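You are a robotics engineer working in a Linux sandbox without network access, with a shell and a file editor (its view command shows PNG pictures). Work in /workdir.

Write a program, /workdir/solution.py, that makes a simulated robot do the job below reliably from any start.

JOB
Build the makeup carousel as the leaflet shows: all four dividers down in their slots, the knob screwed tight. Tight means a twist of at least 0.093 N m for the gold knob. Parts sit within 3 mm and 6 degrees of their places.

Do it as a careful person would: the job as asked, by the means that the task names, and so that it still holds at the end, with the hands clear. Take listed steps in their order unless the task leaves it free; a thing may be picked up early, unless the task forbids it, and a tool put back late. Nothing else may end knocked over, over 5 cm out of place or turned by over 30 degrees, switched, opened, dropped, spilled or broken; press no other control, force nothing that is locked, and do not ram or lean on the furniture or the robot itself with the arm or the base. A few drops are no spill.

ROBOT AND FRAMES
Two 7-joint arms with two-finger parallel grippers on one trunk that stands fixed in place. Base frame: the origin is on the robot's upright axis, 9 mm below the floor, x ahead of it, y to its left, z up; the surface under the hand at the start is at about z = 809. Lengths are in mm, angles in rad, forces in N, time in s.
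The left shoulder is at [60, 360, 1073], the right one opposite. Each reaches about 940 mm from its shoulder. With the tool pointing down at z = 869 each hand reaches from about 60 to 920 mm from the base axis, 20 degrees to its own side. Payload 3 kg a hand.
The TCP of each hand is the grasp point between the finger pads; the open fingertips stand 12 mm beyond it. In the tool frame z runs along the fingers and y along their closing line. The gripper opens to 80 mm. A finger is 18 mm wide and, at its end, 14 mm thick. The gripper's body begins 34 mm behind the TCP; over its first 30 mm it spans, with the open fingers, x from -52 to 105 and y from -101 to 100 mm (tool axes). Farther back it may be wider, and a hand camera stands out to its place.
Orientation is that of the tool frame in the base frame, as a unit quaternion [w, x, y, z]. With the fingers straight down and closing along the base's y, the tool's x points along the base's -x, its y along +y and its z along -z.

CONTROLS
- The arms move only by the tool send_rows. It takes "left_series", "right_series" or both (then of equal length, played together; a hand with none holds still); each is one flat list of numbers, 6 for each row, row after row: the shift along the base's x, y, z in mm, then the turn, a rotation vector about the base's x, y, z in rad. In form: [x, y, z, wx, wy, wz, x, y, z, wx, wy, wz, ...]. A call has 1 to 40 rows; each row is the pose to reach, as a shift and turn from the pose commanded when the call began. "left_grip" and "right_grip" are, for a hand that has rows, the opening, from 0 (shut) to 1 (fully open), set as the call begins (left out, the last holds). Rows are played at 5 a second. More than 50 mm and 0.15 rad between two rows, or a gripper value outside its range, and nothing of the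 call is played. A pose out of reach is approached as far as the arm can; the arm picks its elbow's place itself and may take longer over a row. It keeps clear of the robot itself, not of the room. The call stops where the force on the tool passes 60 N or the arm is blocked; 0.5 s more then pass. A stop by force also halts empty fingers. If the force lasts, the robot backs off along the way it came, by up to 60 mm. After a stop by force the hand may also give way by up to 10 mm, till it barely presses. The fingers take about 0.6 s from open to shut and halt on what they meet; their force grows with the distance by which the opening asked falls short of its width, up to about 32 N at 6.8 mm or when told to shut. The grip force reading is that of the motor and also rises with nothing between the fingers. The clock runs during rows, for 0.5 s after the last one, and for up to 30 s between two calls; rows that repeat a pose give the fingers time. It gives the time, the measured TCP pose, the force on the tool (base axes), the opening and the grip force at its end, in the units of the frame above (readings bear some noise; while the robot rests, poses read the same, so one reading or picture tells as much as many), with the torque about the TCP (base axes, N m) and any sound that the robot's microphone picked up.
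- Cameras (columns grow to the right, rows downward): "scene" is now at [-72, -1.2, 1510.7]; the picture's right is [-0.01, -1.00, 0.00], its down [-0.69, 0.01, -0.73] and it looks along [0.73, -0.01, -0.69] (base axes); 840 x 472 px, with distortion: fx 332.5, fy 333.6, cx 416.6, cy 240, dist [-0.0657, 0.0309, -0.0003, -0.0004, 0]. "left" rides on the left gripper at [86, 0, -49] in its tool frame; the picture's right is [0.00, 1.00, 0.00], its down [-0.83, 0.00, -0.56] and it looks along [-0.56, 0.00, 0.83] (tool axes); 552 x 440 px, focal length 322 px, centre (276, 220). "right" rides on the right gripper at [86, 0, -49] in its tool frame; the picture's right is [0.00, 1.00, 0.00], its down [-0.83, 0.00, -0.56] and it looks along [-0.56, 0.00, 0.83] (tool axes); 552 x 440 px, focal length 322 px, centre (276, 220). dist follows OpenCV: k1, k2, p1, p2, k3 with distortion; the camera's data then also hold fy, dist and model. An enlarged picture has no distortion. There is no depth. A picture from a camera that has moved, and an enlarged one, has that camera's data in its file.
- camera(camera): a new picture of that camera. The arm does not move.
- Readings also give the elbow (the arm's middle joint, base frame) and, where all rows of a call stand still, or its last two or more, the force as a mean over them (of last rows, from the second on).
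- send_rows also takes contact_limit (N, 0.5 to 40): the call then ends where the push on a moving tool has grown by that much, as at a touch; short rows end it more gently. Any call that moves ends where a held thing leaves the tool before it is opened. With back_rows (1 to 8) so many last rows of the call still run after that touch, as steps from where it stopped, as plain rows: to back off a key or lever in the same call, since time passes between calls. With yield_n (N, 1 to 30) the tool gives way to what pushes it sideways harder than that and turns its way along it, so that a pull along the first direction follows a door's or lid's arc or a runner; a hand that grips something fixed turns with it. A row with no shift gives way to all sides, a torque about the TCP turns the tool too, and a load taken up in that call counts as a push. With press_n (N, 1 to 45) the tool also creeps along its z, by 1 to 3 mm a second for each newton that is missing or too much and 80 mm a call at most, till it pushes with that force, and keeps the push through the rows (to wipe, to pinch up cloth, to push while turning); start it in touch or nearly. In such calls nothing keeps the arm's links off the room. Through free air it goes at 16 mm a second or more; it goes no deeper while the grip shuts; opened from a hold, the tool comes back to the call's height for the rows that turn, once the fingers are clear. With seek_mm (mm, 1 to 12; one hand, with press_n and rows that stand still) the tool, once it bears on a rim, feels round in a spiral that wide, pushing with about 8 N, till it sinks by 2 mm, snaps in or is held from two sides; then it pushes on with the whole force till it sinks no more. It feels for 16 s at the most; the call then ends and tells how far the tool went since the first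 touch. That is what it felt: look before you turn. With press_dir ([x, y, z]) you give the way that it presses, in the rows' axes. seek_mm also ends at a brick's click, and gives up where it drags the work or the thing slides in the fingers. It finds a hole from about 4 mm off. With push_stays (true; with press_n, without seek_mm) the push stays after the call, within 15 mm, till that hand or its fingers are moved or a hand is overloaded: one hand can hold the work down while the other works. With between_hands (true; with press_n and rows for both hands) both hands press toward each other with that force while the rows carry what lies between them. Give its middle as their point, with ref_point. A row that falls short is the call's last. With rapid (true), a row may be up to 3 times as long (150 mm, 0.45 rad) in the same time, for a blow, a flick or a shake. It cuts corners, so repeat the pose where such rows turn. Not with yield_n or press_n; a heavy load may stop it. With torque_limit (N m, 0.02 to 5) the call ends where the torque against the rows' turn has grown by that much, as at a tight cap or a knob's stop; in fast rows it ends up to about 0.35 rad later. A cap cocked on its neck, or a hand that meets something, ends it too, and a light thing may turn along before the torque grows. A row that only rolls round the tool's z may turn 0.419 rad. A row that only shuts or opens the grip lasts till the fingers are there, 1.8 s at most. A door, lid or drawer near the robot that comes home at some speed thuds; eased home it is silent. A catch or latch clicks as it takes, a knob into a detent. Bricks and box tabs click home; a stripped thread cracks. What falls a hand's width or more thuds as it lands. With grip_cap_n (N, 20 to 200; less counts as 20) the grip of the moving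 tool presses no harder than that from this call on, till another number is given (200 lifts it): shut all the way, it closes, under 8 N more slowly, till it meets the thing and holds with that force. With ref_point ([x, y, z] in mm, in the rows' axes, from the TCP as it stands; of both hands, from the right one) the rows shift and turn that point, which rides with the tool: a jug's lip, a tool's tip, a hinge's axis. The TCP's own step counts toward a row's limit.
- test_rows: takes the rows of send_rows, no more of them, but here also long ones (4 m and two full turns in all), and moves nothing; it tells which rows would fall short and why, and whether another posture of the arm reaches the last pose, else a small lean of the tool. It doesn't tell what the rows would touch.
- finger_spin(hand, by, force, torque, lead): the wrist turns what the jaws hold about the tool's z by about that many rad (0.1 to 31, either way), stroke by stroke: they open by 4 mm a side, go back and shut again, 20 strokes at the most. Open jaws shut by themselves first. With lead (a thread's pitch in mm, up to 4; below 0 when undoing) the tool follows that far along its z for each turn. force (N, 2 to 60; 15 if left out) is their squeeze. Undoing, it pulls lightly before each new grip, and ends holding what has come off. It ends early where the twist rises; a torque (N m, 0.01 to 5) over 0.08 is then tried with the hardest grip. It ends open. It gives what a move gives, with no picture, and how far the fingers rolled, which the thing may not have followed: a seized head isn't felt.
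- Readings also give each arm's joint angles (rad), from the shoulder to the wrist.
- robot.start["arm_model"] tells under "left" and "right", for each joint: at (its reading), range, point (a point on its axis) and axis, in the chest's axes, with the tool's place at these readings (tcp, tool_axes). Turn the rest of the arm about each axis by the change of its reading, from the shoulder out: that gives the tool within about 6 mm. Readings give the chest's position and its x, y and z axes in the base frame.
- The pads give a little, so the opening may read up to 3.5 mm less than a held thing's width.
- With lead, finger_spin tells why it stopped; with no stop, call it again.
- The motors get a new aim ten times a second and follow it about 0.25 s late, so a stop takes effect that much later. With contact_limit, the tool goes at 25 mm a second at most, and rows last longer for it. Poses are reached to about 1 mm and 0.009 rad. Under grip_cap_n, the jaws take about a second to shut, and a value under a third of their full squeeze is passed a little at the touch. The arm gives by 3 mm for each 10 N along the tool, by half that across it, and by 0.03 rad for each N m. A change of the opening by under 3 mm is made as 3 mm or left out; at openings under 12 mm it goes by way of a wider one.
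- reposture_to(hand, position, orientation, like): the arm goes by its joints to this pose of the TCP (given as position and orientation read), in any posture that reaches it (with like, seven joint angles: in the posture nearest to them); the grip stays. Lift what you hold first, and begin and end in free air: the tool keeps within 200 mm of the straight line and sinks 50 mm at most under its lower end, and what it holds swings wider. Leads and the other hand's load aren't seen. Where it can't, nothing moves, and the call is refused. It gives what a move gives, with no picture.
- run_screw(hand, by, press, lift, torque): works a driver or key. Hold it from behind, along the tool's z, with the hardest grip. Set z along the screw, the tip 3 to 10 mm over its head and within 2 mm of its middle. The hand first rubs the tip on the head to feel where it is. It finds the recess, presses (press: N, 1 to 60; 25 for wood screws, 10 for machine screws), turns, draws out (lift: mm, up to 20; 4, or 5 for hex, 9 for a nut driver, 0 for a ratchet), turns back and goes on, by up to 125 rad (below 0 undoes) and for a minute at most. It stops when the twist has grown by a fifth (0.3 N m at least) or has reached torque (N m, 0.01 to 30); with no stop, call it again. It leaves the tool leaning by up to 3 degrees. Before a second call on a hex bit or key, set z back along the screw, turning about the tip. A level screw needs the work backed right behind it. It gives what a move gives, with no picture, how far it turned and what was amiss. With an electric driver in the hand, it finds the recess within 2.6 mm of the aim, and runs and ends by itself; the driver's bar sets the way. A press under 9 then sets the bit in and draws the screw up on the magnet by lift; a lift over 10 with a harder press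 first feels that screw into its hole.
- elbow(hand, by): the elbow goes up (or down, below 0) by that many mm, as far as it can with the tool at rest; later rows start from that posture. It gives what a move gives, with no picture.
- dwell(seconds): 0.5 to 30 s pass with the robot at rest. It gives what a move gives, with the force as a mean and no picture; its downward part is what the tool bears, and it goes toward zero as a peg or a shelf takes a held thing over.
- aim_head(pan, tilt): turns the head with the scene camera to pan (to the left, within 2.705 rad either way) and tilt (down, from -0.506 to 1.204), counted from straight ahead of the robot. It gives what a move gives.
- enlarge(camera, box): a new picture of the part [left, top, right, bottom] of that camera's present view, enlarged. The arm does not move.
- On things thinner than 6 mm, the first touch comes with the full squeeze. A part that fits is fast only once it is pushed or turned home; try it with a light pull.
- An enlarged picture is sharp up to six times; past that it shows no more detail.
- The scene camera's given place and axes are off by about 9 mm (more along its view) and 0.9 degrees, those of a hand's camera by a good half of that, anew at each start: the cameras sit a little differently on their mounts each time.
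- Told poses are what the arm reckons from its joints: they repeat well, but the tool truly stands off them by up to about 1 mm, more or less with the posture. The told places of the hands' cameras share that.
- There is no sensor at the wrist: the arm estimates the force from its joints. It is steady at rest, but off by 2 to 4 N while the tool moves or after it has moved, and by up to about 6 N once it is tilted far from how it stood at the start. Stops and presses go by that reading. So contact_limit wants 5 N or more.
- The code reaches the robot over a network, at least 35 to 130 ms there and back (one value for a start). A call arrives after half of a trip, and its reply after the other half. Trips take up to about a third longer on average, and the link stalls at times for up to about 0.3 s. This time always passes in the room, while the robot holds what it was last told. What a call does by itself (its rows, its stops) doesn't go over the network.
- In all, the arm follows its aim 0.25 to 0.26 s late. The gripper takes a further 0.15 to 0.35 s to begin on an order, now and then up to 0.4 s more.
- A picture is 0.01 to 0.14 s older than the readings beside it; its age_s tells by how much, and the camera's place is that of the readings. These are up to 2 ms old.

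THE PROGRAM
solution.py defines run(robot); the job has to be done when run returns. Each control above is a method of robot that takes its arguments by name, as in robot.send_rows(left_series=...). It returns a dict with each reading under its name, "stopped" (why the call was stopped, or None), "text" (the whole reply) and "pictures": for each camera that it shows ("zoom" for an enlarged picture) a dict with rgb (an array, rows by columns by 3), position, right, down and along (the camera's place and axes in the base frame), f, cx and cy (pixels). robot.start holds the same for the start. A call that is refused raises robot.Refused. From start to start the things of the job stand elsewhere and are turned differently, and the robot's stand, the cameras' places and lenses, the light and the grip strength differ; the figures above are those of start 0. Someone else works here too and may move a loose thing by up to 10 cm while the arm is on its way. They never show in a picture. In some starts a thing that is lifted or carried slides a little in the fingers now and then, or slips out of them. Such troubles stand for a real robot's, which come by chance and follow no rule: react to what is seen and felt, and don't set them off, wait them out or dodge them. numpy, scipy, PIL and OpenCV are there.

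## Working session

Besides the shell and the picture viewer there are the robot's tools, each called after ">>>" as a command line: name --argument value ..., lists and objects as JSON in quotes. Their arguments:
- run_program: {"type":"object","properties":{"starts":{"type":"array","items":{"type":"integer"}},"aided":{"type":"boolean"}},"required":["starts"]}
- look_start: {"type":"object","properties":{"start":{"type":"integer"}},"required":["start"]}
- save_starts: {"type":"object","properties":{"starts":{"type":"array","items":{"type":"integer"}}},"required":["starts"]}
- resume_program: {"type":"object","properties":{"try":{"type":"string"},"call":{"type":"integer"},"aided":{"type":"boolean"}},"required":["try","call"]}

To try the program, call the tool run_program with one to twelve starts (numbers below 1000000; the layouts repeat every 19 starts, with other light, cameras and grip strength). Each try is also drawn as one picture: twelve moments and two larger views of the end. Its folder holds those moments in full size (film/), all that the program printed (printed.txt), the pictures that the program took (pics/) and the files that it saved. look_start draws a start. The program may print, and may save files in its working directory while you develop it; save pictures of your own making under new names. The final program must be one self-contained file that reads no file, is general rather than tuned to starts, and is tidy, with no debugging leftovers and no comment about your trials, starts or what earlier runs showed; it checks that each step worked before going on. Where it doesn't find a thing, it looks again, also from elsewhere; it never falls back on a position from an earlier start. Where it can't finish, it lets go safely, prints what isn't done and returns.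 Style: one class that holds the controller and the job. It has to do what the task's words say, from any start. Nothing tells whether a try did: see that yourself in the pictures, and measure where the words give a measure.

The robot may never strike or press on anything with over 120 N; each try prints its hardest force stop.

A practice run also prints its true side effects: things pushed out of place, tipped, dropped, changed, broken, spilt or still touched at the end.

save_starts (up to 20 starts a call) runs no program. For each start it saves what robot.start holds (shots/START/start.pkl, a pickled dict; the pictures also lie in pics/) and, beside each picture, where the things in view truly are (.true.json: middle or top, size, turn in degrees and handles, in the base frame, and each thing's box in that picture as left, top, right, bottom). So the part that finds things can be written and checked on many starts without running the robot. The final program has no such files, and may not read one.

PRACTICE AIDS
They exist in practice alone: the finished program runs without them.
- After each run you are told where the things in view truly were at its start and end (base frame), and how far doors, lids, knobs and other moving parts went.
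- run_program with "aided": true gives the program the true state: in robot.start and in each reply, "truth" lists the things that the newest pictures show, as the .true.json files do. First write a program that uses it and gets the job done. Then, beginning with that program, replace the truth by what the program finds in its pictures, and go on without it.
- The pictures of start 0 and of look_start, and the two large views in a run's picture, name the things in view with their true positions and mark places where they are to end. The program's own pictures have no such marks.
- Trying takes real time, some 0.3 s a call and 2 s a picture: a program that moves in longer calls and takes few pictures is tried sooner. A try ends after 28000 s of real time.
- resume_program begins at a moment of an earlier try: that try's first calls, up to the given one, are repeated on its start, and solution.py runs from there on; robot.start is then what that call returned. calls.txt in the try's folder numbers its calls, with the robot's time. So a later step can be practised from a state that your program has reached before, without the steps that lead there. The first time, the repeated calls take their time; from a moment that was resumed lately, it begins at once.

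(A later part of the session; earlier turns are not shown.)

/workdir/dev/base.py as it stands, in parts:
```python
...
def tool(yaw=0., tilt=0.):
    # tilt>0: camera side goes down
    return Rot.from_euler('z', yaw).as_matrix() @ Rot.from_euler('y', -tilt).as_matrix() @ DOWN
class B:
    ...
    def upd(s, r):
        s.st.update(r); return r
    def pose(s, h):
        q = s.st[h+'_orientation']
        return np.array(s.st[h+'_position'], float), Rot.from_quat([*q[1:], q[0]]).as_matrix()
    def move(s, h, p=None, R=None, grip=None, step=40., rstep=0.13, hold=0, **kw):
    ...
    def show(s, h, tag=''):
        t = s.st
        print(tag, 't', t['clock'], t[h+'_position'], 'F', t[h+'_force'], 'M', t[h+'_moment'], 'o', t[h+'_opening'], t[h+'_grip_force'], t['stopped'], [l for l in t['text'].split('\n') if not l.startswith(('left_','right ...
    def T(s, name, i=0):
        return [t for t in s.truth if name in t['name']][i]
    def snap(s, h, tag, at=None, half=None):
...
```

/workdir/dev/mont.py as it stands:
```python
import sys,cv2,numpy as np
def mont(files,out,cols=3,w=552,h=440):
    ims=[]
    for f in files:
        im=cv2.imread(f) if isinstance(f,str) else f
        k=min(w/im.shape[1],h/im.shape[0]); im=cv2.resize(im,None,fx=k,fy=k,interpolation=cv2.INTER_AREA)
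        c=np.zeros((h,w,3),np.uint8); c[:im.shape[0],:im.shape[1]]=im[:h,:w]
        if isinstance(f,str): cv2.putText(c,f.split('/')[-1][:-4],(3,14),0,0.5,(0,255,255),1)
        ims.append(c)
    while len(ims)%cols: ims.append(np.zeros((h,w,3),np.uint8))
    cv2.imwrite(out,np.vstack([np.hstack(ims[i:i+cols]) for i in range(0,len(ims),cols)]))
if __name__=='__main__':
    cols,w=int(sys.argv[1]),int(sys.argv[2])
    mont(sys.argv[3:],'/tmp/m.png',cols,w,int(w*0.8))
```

```bash
cd /workdir; sed 's/joints allow a turn about the tool.s z of//' runs/006_start0/printed.txt | cut -c1-330 | head -60
```

```text
at t 4.8 [531.0, -166.0, 830.3] F [-1.0, 0.1, 0.7] M [0.09, -0.03, -0.1] o 66.0 0.0 None ["right : [2.443, -4.712]"]
grip t 6.6 [531.1, -166.0, 830.4] F [-1.0, 0.4, 1.3] M [0.05, -0.04, -0.12] o 46.0 32.0 None ["right : [2.443, -4.712]"]
up t 8.2 [531.2, -166.1, 1020.4] F [-1.1, -0.3, -1.7] M [0.06, 0.01, -0.06] o 46.0 31.9 None ["right : [1.571, -4.014]"]
over t 10.7 [630.5, -17.9, 1000.8] F [0.5, -0.8, -0.3] M [-0.02, 0.16, -0.14] o 46.0 31.7 None ["right : [1.571, -4.712]"]
down t 14.1 [630.3, -17.1, 950.7] F [1.7, -0.9, -1.3] M [0.15, 0.22, -0.2] o 46.0 31.6 None ["right : [1.571, -4.712]"]
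open t 15.3 [630.2, -17.1, 950.6] F [1.7, -0.9, -0.4] M [0.16, 0.22, -0.2] o 58.0 0.0 None ["right : [1.571, -4.712]", 'heard: thud']
at t 23.9 [620.1, 161.5, 868.4] F [-1.3, 0.3, -0.5] M [0.04, -0.06, -0.01] o 46.9 0.0 None ["left : [4.538, -2.269]"]
grip t 25.9 [620.1, 161.4, 868.6] F [-1.2, 0.4, -1.1] M [-0.13, 0.01, -0.08] o 26.6 31.6 None ["left : [4.538, -2.269]"]
up t 27.3 [620.1, 162.2, 1014.8] F [-1.2, 1.9, 1.0] M [-0.14, -0.08, -0.02] o 0.0 22.2 stopped in row 4 (left hand): the held thing left the tool; the commanded pose is now the measured one ["left : [4.014, -1.745]", 'stopped in row 4 (left hand): the held thing left the tool; the commanded pose is now the measured one']
over t 29.8 [629.7, -17.2, 1040.0] F [-1.3, -0.5, 1.6] M [0.14, -0.08, 0.12] o 0.0 22.3 None ["left : [4.538, -1.571]"]
down t 33.5 [630.3, -17.4, 993.9] F [-1.5, 1.0, 2.8] M [-0.04, -0.2, 0.12] o 0.0 22.0 stopped in row 15 (left hand): the force on the tool changed by as much as was asked; the commanded pose now lies on the row's line, as far along as the tool got ["left : [4.712, -1.571]", "stopped in row 15 (left hand): the force on the tool c
open t 34.9 [630.3, -17.4, 993.8] F [-1.4, 0.8, 1.4] M [-0.03, -0.19, 0.11] o 39.0 0.1 None ["left : [4.712, -1.571]"]
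{'name': 'large carousel tray', 'centre': [622.0, 163.0, 841.0], 'size': [152.0, 152.0, 48.0], 'yaw': -78.0, 'tilt': 0, 'foot_top_z': [816.0, 865.0]} [{'name': 'carousel foot', 'centre': [630.0, -17.0, 899.0], 'size': [116.0, 116.0, 165.0], 'yaw': -89.0, 'tilt': 0, 'foot_top_z': [816.0, 982.0]}]
grip t 44.1 [551.6, 336.3, 859.8] F [-0.8, 1.0, -1.5] M [-0.02, -0.11, 0.04] o 2.2 33.3 None ["left : [1.745, -4.189]"]
up t 45.3 [552.5, 336.3, 880.3] F [-0.5, 1.6, -0.9] M [-0.16, -0.02, -0.09] o 2.2 31.9 None ["left : [1.745, -4.189]"]
over t 49.6 [617.3, 40.4, 933.7] F [1.2, 2.5, 1.2] M [-0.2, 0.21, 0.0] o 2.2 32.0 None ["left : [3.316, -3.491]"]
down t 54.1 [618.5, 39.7, 882.0] F [-0.4, 2.3, 5.3] M [-0.25, 0.01, 0.05] o 2.2 32.5 None ["left : [3.316, -3.491]"]
turned t 60.6 [572.5, -29.7, 887.8] F [-1.2, 1.5, 0.5] M [-0.08, -0.02, -0.04] o 2.2 31.9 None ["left : [5.061, -1.745]"]
{'name': 'large carousel tray', 'centre': [622.0, 163.0, 841.0], 'size': [152.0, 152.0, 48.0], 'yaw': -78.0, 'tilt': 0, 'foot_top_z': [816.0, 865.0]} [{'name': 'carousel foot', 'centre': [630.0, -17.0, 899.0], 'size': [116.0, 116.0, 165.0], 'yaw': -89.0, 'tilt': 0, 'foot_top_z': [816.0, 982.0]}]
grip t 71.3 [599.5, 337.5, 861.1] F [-1.4, -0.4, 0.9] M [0.06, 0.05, 0.05] o 2.2 31.8 None ["left : [2.793, -3.84]"]
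up t 72.6 [599.3, 337.0, 880.6] F [-0.1, 1.9, 0.2] M [-0.15, 0.0, -0.01] o 2.2 32.5 None ["left : [2.793, -3.84]"]
over t 77.0 [617.8, 39.3, 935.0] F [-0.4, -0.7, 0.5] M [0.14, -0.04, 0.18] o 2.2 31.6 None ["left : [3.316, -2.793]"]
down t 81.5 [618.6, 40.6, 882.8] F [-1.1, 2.5, 6.8] M [-0.21, 0.07, 0.03] o 2.2 31.8 None ["left : [3.316, -2.618]"]
turned t 88.0 [573.1, -29.7, 887.2] F [-1.3, 0.7, 1.2] M [0.04, 0.04, 0.02] o 2.2 32.0 None ["left : [5.236, -0.349]"]
{'name': 'large carousel tray', 'centre': [622.0, 163.0, 841.0], 'size': [152.0, 152.0, 48.0], 'yaw': -78.0, 'tilt': 0, 'foot_top_z': [816.0, 865.0]} [{'name': 'carousel foot', 'centre': [630.0, -17.0, 899.0], 'size': [116.0, 116.0, 165.0], 'yaw': -89.0, 'tilt': 0, 'foot_top_z': [816.0, 982.0]}]
grip t 99.0 [644.6, 336.7, 861.1] F [-0.9, 1.9, 0.1] M [-0.04, -0.07, 0.04] o 2.2 31.7 None ["left : [2.618, -3.84]"]
up t 100.3 [644.4, 336.8, 880.9] F [-0.2, 1.4, -0.9] M [-0.08, 0.02, -0.03] o 2.2 32.4 None ["left : [2.793, -3.84]"]
over t 104.4 [617.1, 39.7, 934.2] F [0.0, 1.3, 1.1] M [0.0, 0.08, 0.1] o 2.2 31.7 None ["left : [3.316, -2.793]"]
down t 108.8 [618.4, 39.5, 883.2] F [-1.9, 0.7, 7.1] M [-0.19, -0.11, 0.11] o 2.2 31.6 None ["left : [3.316, -2.618]"]
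turned t 115.3 [572.7, -28.8, 887.9] F [-0.5, 2.4, 1.4] M [-0.18, 0.07, -0.05] o 2.2 32.1 None ["left : [5.236, -0.349]"]
{'name': 'large carousel tray', 'centre': [622.0, 163.0, 841.0], 'size': [152.0, 152.0, 48.0], 'yaw': -78.0, 'tilt': 0, 'foot_top_z': [816.0, 865.0]} [{'name': 'carousel foot', 'centre': [630.0, -17.0, 899.0], 'size': [116.0, 116.0, 165.0], 'yaw': -89.0, 'tilt': 0, 'foot_top_z': [816.0, 982.0]}]
grip t 126.4 [692.3, 338.1, 861.0] F [-1.4, 0.0, 1.5] M [0.01, -0.15, 0.06] o 2.2 31.4 None ["left : [2.618, -3.84]"]
up t 127.7 [691.4, 338.0, 879.5] F [0.4, 2.2, -0.1] M [-0.2, 0.05, -0.09] o 2.2 32.2 None ["left : [2.618, -3.84]"]
over t 133.5 [617.7, 38.8, 934.5] F [0.1, 1.5, 0.8] M [-0.07, 0.04, 0.15] o 2.2 32.0 None ["left : [3.316, -2.793]"]
down t 138.1 [618.4, 39.8, 882.9] F [-2.3, 2.2, 6.6] M [-0.14, -0.05, 0.16] o 2.2 31.8 None ["left : [3.316, -2.618]"]
[{'name': 'pink divider', 'centre': [543.0, 12.0, 818.0], 'size': [59.0, 3.0, 45.0], 'yaw': 81.0, 'tilt': 90, 'foot_top_z': [816.0, 819.0]}, {'name': 'pink divider', 'centre': [566.0, -13.0, 828.0], 'size': [59.0, 3.0, 45.0], 'yaw': 11.0, 'tilt': 87, 'foot_top_z': [818.0, 837.0]}, {'name': 'pink divider', 'centre': [562.0, -51.0
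at t 151.7 [515.1, -37.4, 854.7] F [2.1, 0.9, 0.1] M [-0.01, 0.17, -0.11] o 43.0 0.2 None ["right : [2.094, -4.887]"]
grip t 153.4 [515.1, -37.5, 854.6] F [2.5, 0.9, -0.2] M [0.0, 0.18, -0.12] o 23.6 31.7 None ["right : [2.094, -4.887]"]
up t 155.1 [514.6, -38.4, 1044.3] F [0.3, 0.3, -1.1] M [0.06, 0.0, -0.15] o 23.2 32.0 None ["right : [1.396, -4.189]"]
over t 157.1 [629.5, -17.4, 1024.1] F [0.2, 0.4, -0.7] M [0.05, 0.01, -0.08] o 23.2 31.9 None ["right : [1.571, -4.712]"]
down t 161.7 [630.1, -17.8, 951.2] F [0.6, -0.8, -0.5] M [0.04, 0.09, -0.09] o 23.2 31.9 None ["right : [1.571, -4.712]"]
open t 163.1 [630.1, -17.8, 951.3] F [0.6, -0.8, 0.0] M [0.03, 0.08, -0.09] o 35.2 0.1 None ["right : [1.571, -4.712]"]
at t 169.2 [661.9, -201.7, 844.2] F [0.1, -0.1, -0.6] M [-0.01, 0.09, -0.18] o 47.2 0.1 None ["right : [2.443, -4.538]"]
grip t 170.5 [661.9, -201.6, 844.1] F [1.0, 0.0, -0.8] M [-0.01, 0.17, -0.2] o 24.8 32.0 None ["right : [2.443, -4.538]"]
up t 171.7 [662.0, -201.0, 951.3] F [1.0, 1.0, -0.6] M [-0.08, 0.13, -0.09] o 0.0 22.9 stopped in row 3 (right hand): the held thing left the tool; the commanded pose is now the measured one ["right : [1.92, -4.538]", 'stopped in row 3 (right hand): the held thing left the tool; the commanded pose is now the measured one']
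over t 174.4 [629.3, -17.1, 1013.8] F [2.4, 0.8, 0.6] M [0.05, 0.34, -0.04] o 0.0 22.7 None ["right : [1.571, -4.712]"]
down t 176.7 [630.0, -17.2, 994.2] F [-0.1, 1.0, 1.0] M [-0.09, 0.04, -0.16] o 0.0 22.7 stopped in row 8 (right hand): the force on the tool changed by as much as was asked; the commanded pose now lies on the row's line, as far along as the tool got ["right : [1.571, -4.712]", "stopped in row 8 (right hand): the force on the too
open t 178.3 [629.9, -17.2, 994.2] F [-0.5, 1.1, -0.2] M [-0.1, 0.05, -0.16] o 39.0 0.1 None ["right : [1.571, -4.712]"]
at t 185.6 [645.5, -422.2, 834.9] F [-0.6, 0.3, 0.9] M [0.0, 0.02, -0.09] o 46.9 0.2 None ["right : [2.793, -4.189]"]
grip t 186.8 [645.7, -422.2, 834.4] F [0.4, -1.7, -1.4] M [0.08, 0.07, -0.12] o 25.2 31.9 None ["right : [2.793, -4.189]"]
up t 188.5 [644.4, -422.4, 1025.1] F [1.1, 0.2, -0.4] M [-0.06, 0.13, -0.12] o 24.4 32.3 None ["right : [2.094, -3.491]"]
over t 192.2 [629.7, -17.9, 1005.3] F [1.3, 1.7, 0.8] M [-0.05, 0.22, -0.18] o 24.4 31.5 None ["right : [1.571, -4.712]"]
down t 194.8 [630.1, -17.7, 969.3] F [0.0, 0.8, 2.2] M [0.09, -0.02, -0.19] o 24.4 32.4 None ["right : [1.571, -4.712]"]
open t 196.2 [629.9, -17.6, 969.3] F [-1.1, 0.6, 2.5] M [0.11, -0.02, -0.19] o 38.5 0.0 None ["right : [1.571, -4.712]"]
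grip t 203.9 [526.6, -285.2, 841.3] F [1.6, 0.0, -1.0] M [-0.06, 0.21, -0.08] o 29.8 32.1 None ["right : [2.618, -4.538]"]
down t 210.7 [630.6, -17.6, 1004.0] F [3.6, 0.6, 1.3] M [-0.25, 0.36, -0.17] o 29.8 31.6 stopped in row 6 (right hand): the force on the tool changed by as much as was asked; the commanded pose now lies on the row's line, as far along as the tool got ["right : [1.571, -4.712]", "stopped in row 6 (right hand): the force on the to
spin t 275.2 [630.7, -18.0, 1001.4] F [-0.1, 0.3, 1.0] M [0.0, 0.0, -0.1] o 47.2 0.0 None ['fingers rolled: 16.93', 'strokes: 6']
[{'name': 'gold knob', 'centre': [630.0, -18.0, 991.0], 'size': [31.0, 31.0, 31.0], 'yaw': 65.0, 'tilt': 0, 'foot_top_z': [976.0, 1007.0]}] [{'name': 'carousel foot', 'centre': [630.0, -18.0, 899.0], 'size': [116.0, 116.0, 165.0], 'yaw': -91.0, 'tilt': 0, 'foot_top_z': [816.0, 982.0]}]
spin t 340.4 [629.8, -19.1, 998.5] F [1.2, 0.3, 0.4] M [-0.12, 0.33, -0.07] o 47.2 0.1 None ['fingers rolled: 15.708', 'strokes: 6']
[{'name': 'gold knob', 'centre': [630.0, -20.0, 988.0], 'size': [31.0, 31.0, 31.0], 'yaw': -116.0, 'tilt': 0, 'foot_top_z': [973.0, 1003.0]}] [{'name': 'carousel foot', 'centre': [630.0, -20.0, 899.0], 'size': [116.0, 116.0, 165.0], 'yaw': -95.0, 'tilt': 0, 'foot_top_z': [816.0, 982.0]}]
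```

```bash
cd /workdir
sed -i "s/if not l.startswith(('left_','right_','chest','head','clock'))\])/if not l.startswith(('left_','right_','chest','head','clock','stopped')) and 'joints allow' not in l])/" dev/base.py
cat dev/base.py > solution.py; cat >> solution.py <<'EOF'
Z=816.4; S=1.012; F=np.array([630,-17.5]); TIP=Z+163.6*S
def test(b,h,xy,gz,w,step,yaw=0):
    b.move(h,[*xy,950],tool(yaw),grip=w+20)
    b.move(h,[*xy,Z+gz+20],hold=1); b.move(h,[*xy,Z+gz],tool(yaw),step=8)
    b.move(h,grip=0); b.show(h,'grip'); b.snap(h,'x')
    b.move(h,[*xy,Z+gz+10],step=4); b.show(h,'up'); b.snap(h,'x')
    b.upd(b.r.dwell(seconds=5)); b.show(h,'wait'); b.snap(h,'x')
    b.move(h,[*xy,Z+gz+170],step=step); b.show(h,'up'); b.snap(h,'x')
    b.move(h,[*xy,Z+gz+15],step=step); b.show(h,'dn')
    b.move(h,[*xy,Z+gz],step=4,contact_limit=8); b.show(h,'down')
    b.move(h,grip=w+20)
    b.move(h,[*xy,950])
def run(robot):
    b = B(robot)
    for step in (15,40,40):
        test(b,'left',(620,161.5),52.5,27,step)
        test(b,'right',(661.8,-201.3),27,27,step)
EOF
```

```text
(no output)
```

>>> run_program --starts '[0]'

```text
start 0: the program ran to its end; ended at 123 s after 90 calls; force stops 0; side effects: none; picture: runs/007_start0/film.png
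truly, at the start (base frame, mm): carousel foot middle [630.0, -17.0, 899.0], turned -89.0 degrees; steel bearing middle [530.0, -166.0, 821.0], turned -55.0 degrees; large carousel tray middle [620.0, 162.0, 841.0], turned -77.0 degrees; gold spacer middle [514.0, -38.0, 836.0], turned 27.0 degrees; small carousel tray middle [661.0, -201.0, 830.0], turned -89.0 degrees; pink lipstick plate middle [645.0, -422.0, 824.0], turned 173.0 degrees; pink divider middle [552.0, 321.0, 839.0], turned -89.0 degrees; pink divider middle [599.0, 322.0, 839.0], turned -89.0 degrees; pink divider middle [645.0, 322.0, 839.0], turned -89.0 degrees; pink divider middle [692.0, 323.0, 839.0], turned -89.0 degrees; gold knob middle [526.0, -285.0, 832.0], turned -45.0 degrees; dabber dish middle [802.0, -305.0, 899.0], slid to -0.0 (shut 0.0, open 4.0); carousel work board middle [615.0, -17.0, 818.0], turned -89.0 degrees; polish remover dabber middle [802.0, -305.0, 850.0], turned -89.0 degrees; spare toothbrush head middle [781.0, 280.0, 847.0], turned -89.0 degrees; spare toothbrush head middle [781.0, 250.0, 847.0], turned -89.0 degrees
truly, at the end (base frame, mm): carousel foot middle [630.0, -17.0, 899.0], turned -89.0 degrees; steel bearing middle [530.0, -166.0, 821.0], turned -55.0 degrees; large carousel tray middle [621.0, 162.0, 841.0], turned -78.0 degrees; gold spacer middle [514.0, -38.0, 836.0], turned 27.0 degrees; small carousel tray middle [660.0, -202.0, 830.0], turned -89.0 degrees; pink lipstick plate middle [645.0, -422.0, 824.0], turned 173.0 degrees; pink divider middle [552.0, 321.0, 839.0], turned -89.0 degrees; pink divider middle [599.0, 322.0, 839.0], turned -89.0 degrees; pink divider middle [645.0, 322.0, 839.0], turned -89.0 degrees; pink divider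 middle [692.0, 323.0, 839.0], turned -89.0 degrees; gold knob middle [526.0, -285.0, 832.0], turned -45.0 degrees; polish remover dabber middle [802.0, -305.0, 850.0], turned -89.0 degrees; carousel work board middle [615.0, -17.0, 818.0], turned -89.0 degrees; spare toothbrush head middle [781.0, 280.0, 847.0], turned -89.0 degrees; carousel leaflet middle [840.0, -19.0, 943.0], turned -89.0 degrees; gel pot lid middle [804.0, -415.0, 836.0], turned -89.0 degrees
truly, parts that move: dabber dish slides from 0 (shut) to 4 (open) mm: -0 at the start, -0 to -0 on the way, -0 at the end; nail care drawer slides from 0 (shut) to 425 (open) mm: 0 at the start, 0 to 0 on the way, 0 at the end
 None []
dn t 41.4 [662.4, -201.1, 857.8] F [-0.5, 0.4, 0.1] M [-0.04, -0.06, -0.09] o 24.8 32.3 None []
down t 42.8 [661.4, -201.4, 843.6] F [1.5, -0.5, -0.9] M [0.07, 0.11, -0.21] o 24.8 31.6 None []
grip t 50.4 [619.6, 161.8, 869.4] F [0.3, 0.1, 0.7] M [-0.05, 0.02, -0.04] o 26.6 31.8 None []
up t 51.8 [620.5, 160.8, 879.0] F [0.3, 0.3, -2.7] M [0.07, 0.04, -0.12] o 26.6 31.8 None []
wait t 57.5 [620.9, 160.9, 878.9] F [1.1, -0.1, -2.4] M [0.12, 0.09, -0.16] o 26.6 31.8 None []
up t 59.3 [619.2, 162.1, 1038.1] F [-1.1, 0.5, -3.5] M [-0.04, -0.12, 0.03] o 26.6 31.5 None []
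dn t 60.9 [620.9, 160.4, 884.4] F [-1.1, -0.1, -1.8] M [0.01, -0.08, -0.1] o 26.6 32.4 None []
down t 62.3 [619.9, 162.2, 869.3] F [0.1, 1.6, 2.1] M [0.28, 0.07, 0.17] o 26.6 32.2 None []
grip t 70.1 [662.1, -201.1, 843.5] F [-0.1, -0.1, -0.4] M [0.0, 0.07, -0.14] o 24.8 32.5 None []
up t 71.4 [661.8, -201.5, 853.5] F [0.0, -2.4, -1.7] M [0.12, 0.07, -0.08] o 24.8 31.9 None []
wait t 77.2 [661.7, -201.5, 853.3] F [0.3, -2.4, -1.3] M [0.12, 0.09, -0.08] o 24.8 31.7 None []
up t 79.0 [661.8, -201.6, 1014.1] F [0.0, -0.3, -2.9] M [-0.06, 0.11, -0.17] o 24.8 31.9 None []
dn t 80.6 [662.5, -201.3, 857.9] F [1.1, 0.9, -0.1] M [-0.02, 0.23, -0.12] o 24.8 31.4 None []
down t 82.0 [661.4, -200.8, 843.4] F [-0.5, -1.5, 1.7] M [0.1, -0.01, -0.19] o 24.8 32.5 None []
grip t 89.4 [619.8, 161.3, 868.7] F [-1.5, 1.6, 0.7] M [-0.18, -0.04, 0.06] o 26.4 31.9 None []
up t 90.7 [620.9, 161.8, 879.1] F [0.7, 1.5, -0.9] M [-0.19, 0.19, 0.02] o 26.4 32.0 None []
wait t 96.5 [620.8, 161.7, 879.0] F [0.7, 1.4, -0.8] M [-0.19, 0.19, 0.01] o 26.6 31.9 None []
up t 98.1 [619.5, 161.5, 1038.2] F [-0.6, 2.3, -2.4] M [-0.17, -0.14, 0.02] o 26.4 32.3 None []
dn t 99.7 [619.8, 161.5, 884.8] F [-0.4, 1.3, -1.4] M [-0.1, -0.06, -0.01] o 26.4 32.1 None []
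down t 101.1 [619.8, 161.3, 868.9] F [1.8, 0.4, -2.5] M [-0.03, 0.2, 0.08] o 26.4 31.8 None []
grip t 108.4 [661.9, -201.5, 843.3] F [0.3, -0.3, 0.8] M [0.12, 0.15, -0.14] o 24.8 31.5 None []
up t 109.8 [661.8, -201.1, 853.8] F [1.2, -0.4, -3.3] M [0.0, 0.15, -0.02] o 24.8 32.3 None []
wait t 115.5 [661.8, -201.2, 853.6] F [1.3, -0.2, -3.1] M [-0.02, 0.16, -0.02] o 24.8 31.7 None []
up t 117.1 [661.5, -201.4, 1012.6] F [-0.5, 0.7, -0.8] M [0.04, -0.16, -0.08] o 24.8 32.0 None []
dn t 118.7 [662.1, -200.8, 859.9] F [0.7, 1.2, -1.8] M [-0.02, 0.08, -0.01] o 24.8 32.7 None []
down t 120.4 [661.8, -202.1, 843.4] F [0.4, -1.5, 0.3] M [0.18, 0.21, -0.08] o 24.8 32.1 None []
```

```bash
cd /workdir; cut -c1-200 runs/007_start0/printed.txt | head -18;  python3 dev/mont.py 4 400 $(ls runs/007_start0/pics/*.png | tail -n +4 | head -8)
```

```text
grip t 5.5 [619.3, 161.7, 868.6] F [-1.6, 0.3, -0.3] M [0.18, -0.21, 0.15] o 26.6 32.4 None []
up t 6.9 [620.0, 161.8, 879.2] F [-0.5, 2.3, -2.5] M [-0.17, -0.04, -0.08] o 26.6 31.8 None []
wait t 12.7 [620.0, 161.8, 879.1] F [-0.6, 2.3, -2.5] M [-0.18, -0.04, -0.08] o 26.6 32.0 None []
up t 15.7 [620.1, 161.4, 1039.1] F [-0.7, 1.3, -2.9] M [-0.08, -0.04, -0.02] o 26.6 32.1 None []
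dn t 18.7 [620.4, 160.9, 883.8] F [0.1, 1.9, -1.2] M [-0.05, 0.0, 0.11] o 26.6 31.9 None []
down t 20.1 [620.0, 161.8, 869.3] F [-1.2, 2.1, -2.8] M [-0.06, 0.03, 0.07] o 26.6 31.7 None []
grip t 28.3 [661.8, -202.0, 843.5] F [0.3, 0.9, 1.2] M [-0.14, -0.04, -0.09] o 24.8 32.7 None []
up t 29.7 [661.7, -200.8, 853.6] F [2.1, 0.8, -0.8] M [-0.18, 0.38, -0.23] o 24.8 31.8 None []
wait t 35.4 [661.6, -200.9, 853.4] F [1.6, 0.6, -0.8] M [-0.16, 0.32, -0.23] o 24.8 32.3 None []
up t 38.4 [661.5, -201.1, 1013.9] F [0.8, 1.1, -2.0] M [-0.09, 0.23, -0.15] o 24.8 31.9 None []
dn t 41.4 [662.4, -201.1, 857.8] F [-0.5, 0.4, 0.1] M [-0.04, -0.06, -0.09] o 24.8 32.3 None []
down t 42.8 [661.4, -201.4, 843.6] F [1.5, -0.5, -0.9] M [0.07, 0.11, -0.21] o 24.8 31.6 None []
grip t 50.4 [619.6, 161.8, 869.4] F [0.3, 0.1, 0.7] M [-0.05, 0.02, -0.04] o 26.6 31.8 None []
up t 51.8 [620.5, 160.8, 879.0] F [0.3, 0.3, -2.7] M [0.07, 0.04, -0.12] o 26.6 31.8 None []
wait t 57.5 [620.9, 160.9, 878.9] F [1.1, -0.1, -2.4] M [0.12, 0.09, -0.16] o 26.6 31.8 None []
up t 59.3 [619.2, 162.1, 1038.1] F [-1.1, 0.5, -3.5] M [-0.04, -0.12, 0.03] o 26.6 31.5 None []
dn t 60.9 [620.9, 160.4, 884.4] F [-1.1, -0.1, -1.8] M [0.01, -0.08, -0.1] o 26.6 32.4 None []
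down t 62.3 [619.9, 162.2, 869.3] F [0.1, 1.6, 2.1] M [0.28, 0.07, 0.17] o 26.6 32.2 None []
```

View /tmp/m.png

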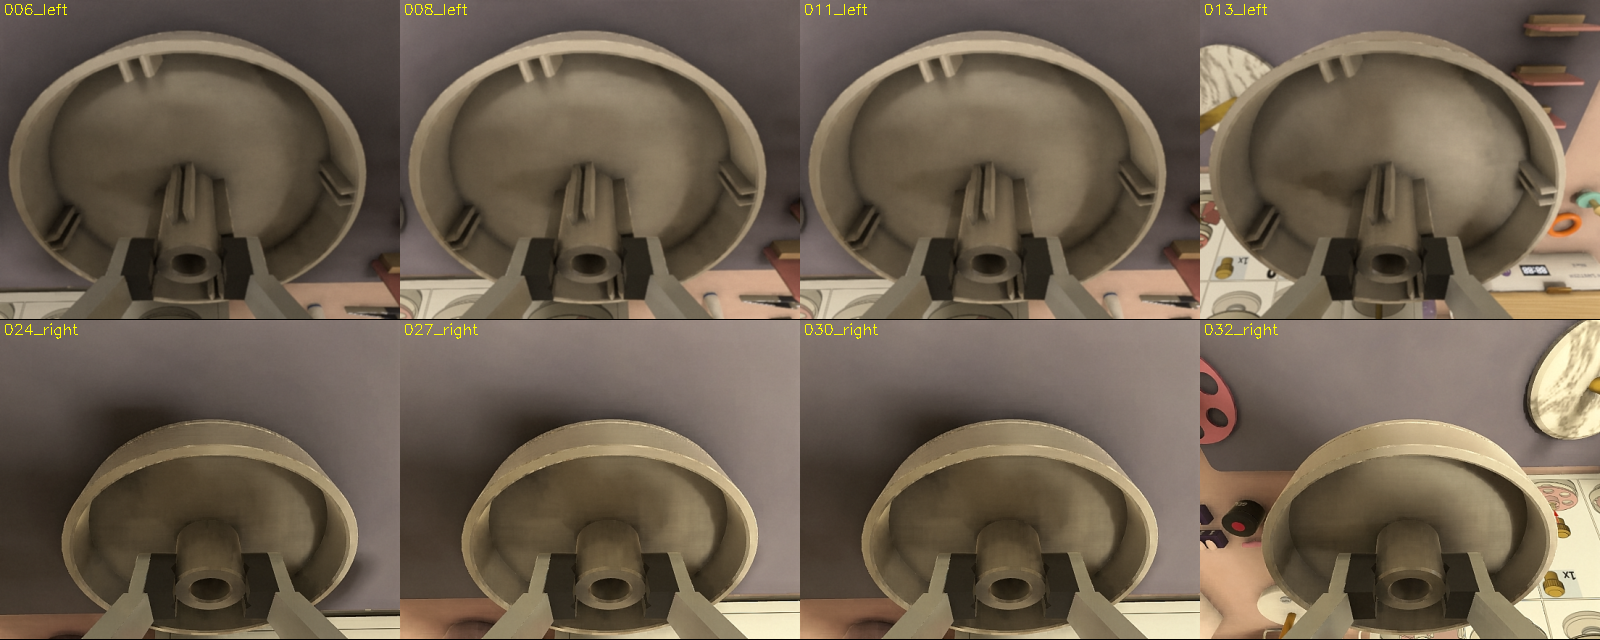

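```bash
cd /workdir
cat dev/base.py > solution.py; cat >> solution.py <<'EOF'
Z=816.4; S=1.012; F=np.array([630,-17.5]); TIP=Z+163.6*S
def true(b,n):
    b.snap('scene','x'); return [t for t in b.seen if n in t['name']]
def ring(b,h,n,xy,gz,w,seat,yaw=0,tilt=0,pt=(0,0,0),depth=31):
    R=tool(yaw,tilt); o=-R@np.array(pt,float)
    b.move(h,[*xy,1060],tool(yaw/2)); 
    for k in range(3):
        b.move(h,o+[*xy,1060],R,grip=w+20)
        b.move(h,o+[*xy,Z+gz+20],R,hold=1); b.move(h,o+[*xy,Z+gz],R,step=4,contact_limit=8); b.show(h,n+' at')
        b.move(h,grip=0); b.show(h,'grip')
        b.move(h,o+[*xy,TIP+gz+25],step=20); b.show(h,'up')
        if b.st[h+'_opening']>1: break
        xy=true(b,n)[0]['centre'][:2]
    b.move(h,o+[*F,TIP+gz+25]); b.move(h,o+[*F,TIP+gz+5],R); b.snap(h,'x')
    b.move(h,o+[*F,max(TIP-depth,Z+seat*S+gz-1)],step=4,contact_limit=8); b.show(h,'down'); print('depth',TIP-(b.pose(h)[0]-o)[2]); b.snap(h,'x')
    b.r.enlarge(camera='scene', box=[370,175,480,255])
    b.move(h,grip=w+12); b.show(h,'open')
    b.move(h,o+[*F,1060]); b.move(h,[*xy,1060],tool(yaw/2))
def run(robot):
    b = B(robot)
    for x in (700,720,740,760,780):
        print(x,robot.test_rows(right_series=[x-542.3,69+224,1005-1080.6,0,0,0]))
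    ring(b,'right','bearing',(530.8,-165.7),5.5,46,12.6,3.0,-0.65,(-3,0,9),100); b.move('right',[500,-350,1100])
    ring(b,'left','large',(620,161.5),45,27,21.4,-3.0-0.7,-0.65,(-3,0,9),88)
    h='left'
    for i in range(4):
        b.move(h,[520,300,1060],tool(-np.pi/2+0.017,0.3),grip=24)
        t=true(b,'large')[0]; print(t); G=np.array(t['centre'][:2]); G=np.clip(F,G-.3,G+.3)
        a=np.radians((t['yaw']+90)%90-90+0.0)
        c=np.array(b.T('divider',i)['centre'])+[0,15,0]; gz=42
        b.move(h,[*c[:2],Z+gz+30]); b.move(h,[*c[:2],Z+gz],step=8); b.move(h,grip=0)
        b.move(h,[*c[:2],Z+gz+20],step=8); b.move(h,[*c[:2],Z+gz+100],step=20); b.show(h,'up')
        at=lambda a,z:np.r_[G-(43.3*S+15)*np.array([np.cos(a),np.sin(a)]),z]
        b.move(h,at(a,Z+gz+100),tool(a,0.3)); b.move(h,at(a,Z+gz+74),tool(a,0.3)); b.snap(h,'x'); b.r.enlarge(camera='scene', box=[360,185,470,265])
        b.move(h,at(a,Z+gz+20),tool(a,0.3),step=3,contact_limit=8); b.show(h,'down'); b.snap(h,'x')
        z=Z+gz+27
        b.move(h,at(a,z))
        if i<3:
            p0=b.pose(h)[0]; rows=[np.r_[at(a+d,z)-p0,0,0,d] for d in np.linspace(0,np.pi/4-a,25)[1:]]
            b.upd(robot.send_rows(left_series=[float(x) for x in np.ravel(rows)])); b.show(h,'turned')
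        b.move(h,grip=20); b.move(h,b.pose(h)[0]+[0,0,130])
    b.move(h,[500,350,1100],tool())
    print([(t['centre'],t['yaw'],t['tilt']) for t in true(b,'divider')]); G=np.array(true(b,'foot')[0]['centre'][:2]); F[:]=np.clip(F,G-.3,G+.3)
    ring(b,'right','spacer',(515.1,-37.85),30,23,68.9,3.0,-0.65,(0,0,5),85)
    ring(b,'right','small',(661.8,-201.3),27,27,107.5)
    ring(b,'right','lipstick',(645.1,-422.3),18,27,134.6)
    h='right'; xy=(526.3,-285); gz=25
    b.move(h,[*xy,1060],tool(),grip=50); b.move(h,[*xy,Z+gz+20]); b.move(h,[*xy,Z+gz],step=8); b.move(h,grip=0); b.show(h,'grip')
    b.move(h,[*xy,TIP+gz+25]);b.move(h,[*F,TIP+gz+25]); b.move(h,[*F,TIP+gz+4],tool()); b.snap(h,'x')
    b.move(h,[*F,TIP+gz-12],step=2,contact_limit=6); b.show(h,'down'); b.snap(h,'x')
EOF
```

```text
(no output)
```

>>> run_program --starts '[0]' --aided true

```text
start 0: the program ran to its end; ended at 269 s after 161 calls; force stops 0; side effects: mc knob is still touched; picture: runs/008_start0/film.png
truly, at the start (base frame, mm): carousel foot middle [630.0, -17.0, 899.0], turned -89.0 degrees; steel bearing middle [530.0, -166.0, 821.0], turned -55.0 degrees; large carousel tray middle [620.0, 162.0, 841.0], turned -77.0 degrees; gold spacer middle [514.0, -38.0, 836.0], turned 27.0 degrees; small carousel tray middle [661.0, -201.0, 830.0], turned -89.0 degrees; pink lipstick plate middle [645.0, -422.0, 824.0], turned 173.0 degrees; pink divider middle [552.0, 321.0, 839.0], turned -89.0 degrees; pink divider middle [599.0, 322.0, 839.0], turned -89.0 degrees; pink divider middle [645.0, 322.0, 839.0], turned -89.0 degrees; pink divider middle [692.0, 323.0, 839.0], turned -89.0 degrees; gold knob middle [526.0, -285.0, 832.0], turned -45.0 degrees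; dabber dish middle [802.0, -305.0, 899.0], slid to -0.0 (shut 0.0, open 4.0); carousel work board middle [615.0, -17.0, 818.0], turned -89.0 degrees; polish remover dabber middle [802.0, -305.0, 850.0], turned -89.0 degrees; spare toothbrush head middle [781.0, 280.0, 847.0], turned -89.0 degrees; spare toothbrush head middle [781.0, 250.0, 847.0], turned -89.0 degrees
truly, at the end (base frame, mm): carousel foot middle [630.0, -17.0, 899.0], turned -89.0 degrees; large carousel tray middle [630.0, -17.0, 863.0], turned 125.0 degrees; gold spacer middle [630.0, -17.0, 907.0], turned 30.0 degrees; small carousel tray middle [630.0, -17.0, 940.0], turned -89.0 degrees; pink lipstick plate middle [630.0, -17.0, 961.0], turned -179.0 degrees; pink divider middle [619.0, 264.0, 818.0], turned -11.0 degrees; pink divider middle [655.0, -52.0, 865.0], turned 125.0 degrees; pink divider middle [595.0, -41.0, 865.0], turned 34.0 degrees; pink divider middle [606.0, 18.0, 865.0], turned -55.0 degrees; gold knob middle [630.0, -17.0, 994.0], turned -56.0 degrees; carousel work board middle [615.0, -17.0, 818.0], turned -89.0 degrees; carousel leaflet middle [840.0, -19.0, 943.0], turned -89.0 degrees; spare toothbrush head middle [781.0, 250.0, 847.0], turned -89.0 degrees; dabber dish middle [802.0, -305.0, 899.0], slid to -0.0 (shut 0.0, open 4.0); nail care drawer middle [731.0, -121.0, 667.0], slid to 0.0 (shut 0.0, open 425.0); spare toothbrush head middle [781.0, 280.0, 847.0], turned -89.0 degrees
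truly, parts that move: dabber dish slides from 0 (shut) to 4 (open) mm: -0 at the start, -0 to -0 on the way, -0 at the end; nail care drawer slides from 0 (shut) to 425 (open) mm: 0 at the start, 0 to 0 on the way, 0 at the end; makeup drawer slides from 0 (shut) to 425 (open) mm: 0 at the start, 0 to 0 on the way, 0 at the end
58.3] F [-0.5, 1.6, 0.3] M [-0.03, -0.01, -0.02] o 2.2 31.8 None []
down t 171.4 [597.5, 29.9, 884.6] F [0.7, 1.5, 3.2] M [0.03, 0.26, 0.06] o 2.2 31.6 stopped in row 18 (left hand): the force on the tool changed by as much as was asked; the commanded pose now lies on the row's line, as far along as the tool got []
[([619.0, 264.0, 818.0], -11.0, 90), ([655.0, -53.0, 865.0], 125.0, 0), ([595.0, -42.0, 865.0], 35.0, 0), ([606.0, 18.0, 865.0], -55.0, 0)]
spacer at t 187.5 [512.6, -37.4, 851.2] F [-1.1, -1.0, 2.0] M [0.25, -0.1, 0.05] o 43.4 0.1 None []
grip t 189.3 [512.6, -37.6, 851.1] F [-0.9, -1.6, 3.4] M [0.29, -0.02, 0.15] o 22.9 32.0 None []
up t 191.9 [512.1, -36.4, 1040.4] F [-0.7, 0.4, 1.1] M [0.19, 0.0, -0.08] o 22.9 31.8 None []
down t 200.0 [627.9, -17.0, 921.6] F [0.2, -2.1, 5.7] M [0.38, 0.07, 0.06] o 22.6 31.9 None []
depth 64.34361899274518
open t 201.9 [627.8, -16.9, 921.6] F [-1.2, -0.9, 1.7] M [0.35, 0.01, 0.08] o 34.6 0.0 None []
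small at t 214.6 [662.3, -201.4, 844.2] F [1.6, 1.3, 0.7] M [-0.14, 0.17, -0.27] o 46.6 0.1 None []
grip t 216.3 [662.1, -201.4, 844.3] F [1.9, 1.3, 0.7] M [-0.17, 0.15, -0.25] o 24.8 31.5 None []
up t 219.0 [661.5, -201.1, 1033.2] F [0.4, 0.5, -3.0] M [0.09, 0.07, -0.2] o 24.8 31.9 None []
down t 225.9 [630.6, -17.0, 953.7] F [0.6, -1.3, 2.7] M [0.09, -0.05, -0.05] o 24.8 31.7 stopped in row 16 (right hand): the force on the tool changed by as much as was asked; the commanded pose now lies on the row's line, as far along as the tool got []
depth 28.26319999999987
open t 227.5 [629.9, -17.3, 953.7] F [1.8, -0.7, 0.2] M [0.07, 0.17, -0.12] o 38.9 0.1 None []
lipstick at t 237.4 [644.8, -421.4, 834.9] F [-0.2, 0.3, 0.0] M [-0.03, 0.04, -0.01] o 46.8 0.1 None []
grip t 239.2 [644.8, -421.4, 834.9] F [0.1, 0.3, 0.3] M [-0.03, 0.07, -0.01] o 25.2 31.8 None []
up t 241.8 [644.7, -422.0, 1024.8] F [1.5, 0.2, -0.2] M [-0.07, 0.32, -0.37] o 25.2 32.0 None []
down t 248.3 [630.5, -17.1, 971.4] F [-1.0, -0.8, 4.9] M [-0.08, 0.15, -0.22] o 24.4 32.0 None []
depth 10.563199999999938
open t 250.0 [630.5, -17.1, 971.4] F [0.0, 0.2, -0.4] M [-0.02, 0.08, -0.22] o 38.5 0.0 None []
grip t 260.3 [525.9, -285.7, 841.4] F [-0.6, -0.1, 0.9] M [-0.02, -0.14, -0.17] o 29.8 31.7 None []
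down t 268.5 [629.7, -17.1, 1004.4] F [-1.0, -0.5, 0.9] M [0.03, 0.11, -0.05] o 29.8 32.0 stopped in row 6 (right hand): the force on the tool changed by as much as was asked; the commanded pose now lies on the row's line, as far along as the tool got []
```

```bash
cd /workdir; sed 's/; the commanded pose.*//; s/M \[[^]]*\]//' runs/008_start0/printed.txt | cut -c1-330 | head -44;  python3 dev/mont.py 4 420 $(ls runs/008_start0/pics/*.png | grep -v scene| tail -n +3 | head -12); tail -n 3 runs/008_start0/calls.txt | cut -c1-200
```

```text
700 {'stopped': None, 'text': 'every row is in reach', 'every row is in reach': '', 'truth': [{'name': 'carousel foot', 'centre': [630.0, -17.0, 899.0], 'size': [116.0, 116.0, 165.0], 'yaw': -89.0, 'tilt': 0, 'foot_top_z': [816.0, 982.0]}, {'name': 'steel bearing', 'centre': [530.0, -166.0, 821.0], 'size': [47.0, 44.0, 9.0], 'ya
720 {'stopped': None, 'text': 'every row is in reach', 'every row is in reach': '', 'truth': [{'name': 'carousel foot', 'centre': [630.0, -17.0, 899.0], 'size': [116.0, 116.0, 165.0], 'yaw': -89.0, 'tilt': 0, 'foot_top_z': [816.0, 982.0]}, {'name': 'steel bearing', 'centre': [530.0, -166.0, 821.0], 'size': [47.0, 44.0, 9.0], 'ya
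740 {'stopped': None, 'text': 'right hand would fall short: row 1 (row 1: the arm is stretched; short by 12.0 mm and 0.0 rad; no clear posture reaches the last pose from here; it does with the tool turned by [0.367, -0.367, 0.0] rad about the base axes)', 'right hand would fall short': 'row 1 (row 1: the arm is stretched; short 
760 {'stopped': None, 'text': 'right hand would fall short: row 1 (row 1: the arm is stretched; short by 31.0 mm and 0.0 rad; no clear posture reaches the last pose from here; it does with the tool turned by [0.367, -0.367, 0.0] rad about the base axes)', 'right hand would fall short': 'row 1 (row 1: the arm is stretched; short 
780 {'stopped': None, 'text': 'right hand would fall short: row 1 (row 1: the arm is stretched; short by 50.0 mm and 0.0 rad; no clear posture reaches the last pose from here; it does with the tool turned by [0.367, -0.367, 0.0] rad about the base axes)', 'right hand would fall short': 'row 1 (row 1: the arm is stretched; short 
bearing at t 11.1 [527.5, -164.7, 831.5] F [0.4, -0.4, 1.8]  o 66.0 0.0 stopped in row 6 (right hand): the force on the tool changed by as much as was asked
grip t 12.9 [527.5, -164.6, 831.5] F [0.3, -0.4, 1.7]  o 45.4 32.2 None []
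up t 15.5 [528.1, -166.1, 1021.8] F [-1.2, 0.1, -1.2]  o 45.4 32.7 None []
down t 24.5 [627.3, -17.8, 890.8] F [-0.3, -2.9, 1.6]  o 45.4 31.6 None []
depth 100.14351340414953
open t 25.9 [627.2, -17.8, 891.0] F [-0.2, -2.8, 2.6]  o 58.3 0.1 None []
large at t 45.6 [617.5, 162.7, 871.0] F [-0.3, 1.4, 0.8]  o 46.9 0.1 None []
grip t 46.8 [617.5, 162.9, 870.9] F [-0.2, 0.9, -0.1]  o 24.9 31.7 None []
up t 49.6 [617.1, 163.6, 1060.6] F [0.1, 0.7, -1.5]  o 24.9 32.2 None []
down t 59.9 [628.0, -16.1, 903.3] F [-0.8, 2.9, -0.6]  o 24.9 31.8 None []
depth 87.64351340414953
open t 61.4 [627.9, -16.1, 903.3] F [-1.4, 1.1, 1.8]  o 38.9 0.0 None []
{'name': 'large carousel tray', 'centre': [631.0, -17.0, 863.0], 'size': [152.0, 152.0, 48.0], 'yaw': -77.0, 'tilt': 0, 'foot_top_z': [839.0, 887.0]}
up t 76.0 [551.4, 336.1, 958.0] F [0.3, 2.6, 0.7]  o 2.2 32.6 None []
down t 83.7 [618.0, 40.2, 878.5] F [-0.7, 0.5, 1.0]  o 0.0 24.8 None []
turned t 90.1 [588.5, -58.8, 885.5] F [-1.3, 1.1, 0.8]  o 0.0 25.0 None []
{'name': 'large carousel tray', 'centre': [631.0, -17.0, 863.0], 'size': [152.0, 152.0, 48.0], 'yaw': -77.0, 'tilt': 0, 'foot_top_z': [839.0, 887.0]}
up t 104.4 [599.4, 337.1, 958.0] F [0.4, 1.0, 0.1]  o 2.2 31.9 None []
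down t 112.2 [617.7, 39.4, 884.7] F [1.4, 1.3, 2.9]  o 2.2 31.9 stopped in row 19 (left hand): the force on the tool changed by as much as was asked
turned t 118.7 [589.9, -59.0, 885.5] F [-1.1, 1.1, 1.4]  o 2.2 32.2 None []
{'name': 'large carousel tray', 'centre': [631.0, -18.0, 863.0], 'size': [152.0, 152.0, 48.0], 'yaw': 45.0, 'tilt': 0, 'foot_top_z': [839.0, 887.0]}
up t 133.3 [645.2, 337.8, 958.1] F [-1.5, 1.4, 0.9]  o 2.2 32.3 None []
down t 141.4 [589.7, 23.6, 884.3] F [-0.4, 0.1, 1.8]  o 2.2 31.7 stopped in row 19 (left hand): the force on the tool changed by as much as was asked
turned t 147.6 [583.3, -51.4, 885.8] F [1.5, 1.6, 0.5]  o 2.2 32.3 None ['left hand out of reach, approached as far as the arm can: row 23 (row 23: joint 1, 7 at its end (1 is at the shoulder); short by 6.0 mm and 0.105 rad)']
{'name': 'large carousel tray', 'centre': [631.0, -18.0, 863.0], 'size': [152.0, 152.0, 48.0], 'yaw': 125.0, 'tilt': 0, 'foot_top_z': [839.0, 887.0]}
up t 161.8 [691.8, 338.3, 958.3] F [-0.5, 1.6, 0.3]  o 2.2 31.8 None []
down t 171.4 [597.5, 29.9, 884.6] F [0.7, 1.5, 3.2]  o 2.2 31.6 stopped in row 18 (left hand): the force on the tool changed by as much as was asked
[([619.0, 264.0, 818.0], -11.0, 90), ([655.0, -53.0, 865.0], 125.0, 0), ([595.0, -42.0, 865.0], 35.0, 0), ([606.0, 18.0, 865.0], -55.0, 0)]
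spacer at t 187.5 [512.6, -37.4, 851.2] F [-1.1, -1.0, 2.0]  o 43.4 0.1 None []
grip t 189.3 [512.6, -37.6, 851.1] F [-0.9, -1.6, 3.4]  o 22.9 32.0 None []
up t 191.9 [512.1, -36.4, 1040.4] F [-0.7, 0.4, 1.1]  o 22.9 31.8 None []
down t 200.0 [627.9, -17.0, 921.6] F [0.2, -2.1, 5.7]  o 22.6 31.9 None []
depth 64.34361899274518
open t 201.9 [627.8, -16.9, 921.6] F [-1.2, -0.9, 1.7]  o 34.6 0.0 None []
small at t 214.6 [662.3, -201.4, 844.2] F [1.6, 1.3, 0.7]  o 46.6 0.1 None []
grip t 216.3 [662.1, -201.4, 844.3] F [1.9, 1.3, 0.7]  o 24.8 31.5 None []
up t 219.0 [661.5, -201.1, 1033.2] F [0.4, 0.5, -3.0]  o 24.8 31.9 None []
down t 225.9 [630.6, -17.0, 953.7] F [0.6, -1.3, 2.7]  o 24.8 31.7 stopped in row 16 (right hand): the force on the tool changed by as much as was asked
depth 28.26319999999987
159 266.7 s camera
160 268.5 s send_rows
161 268.6 s camera
```

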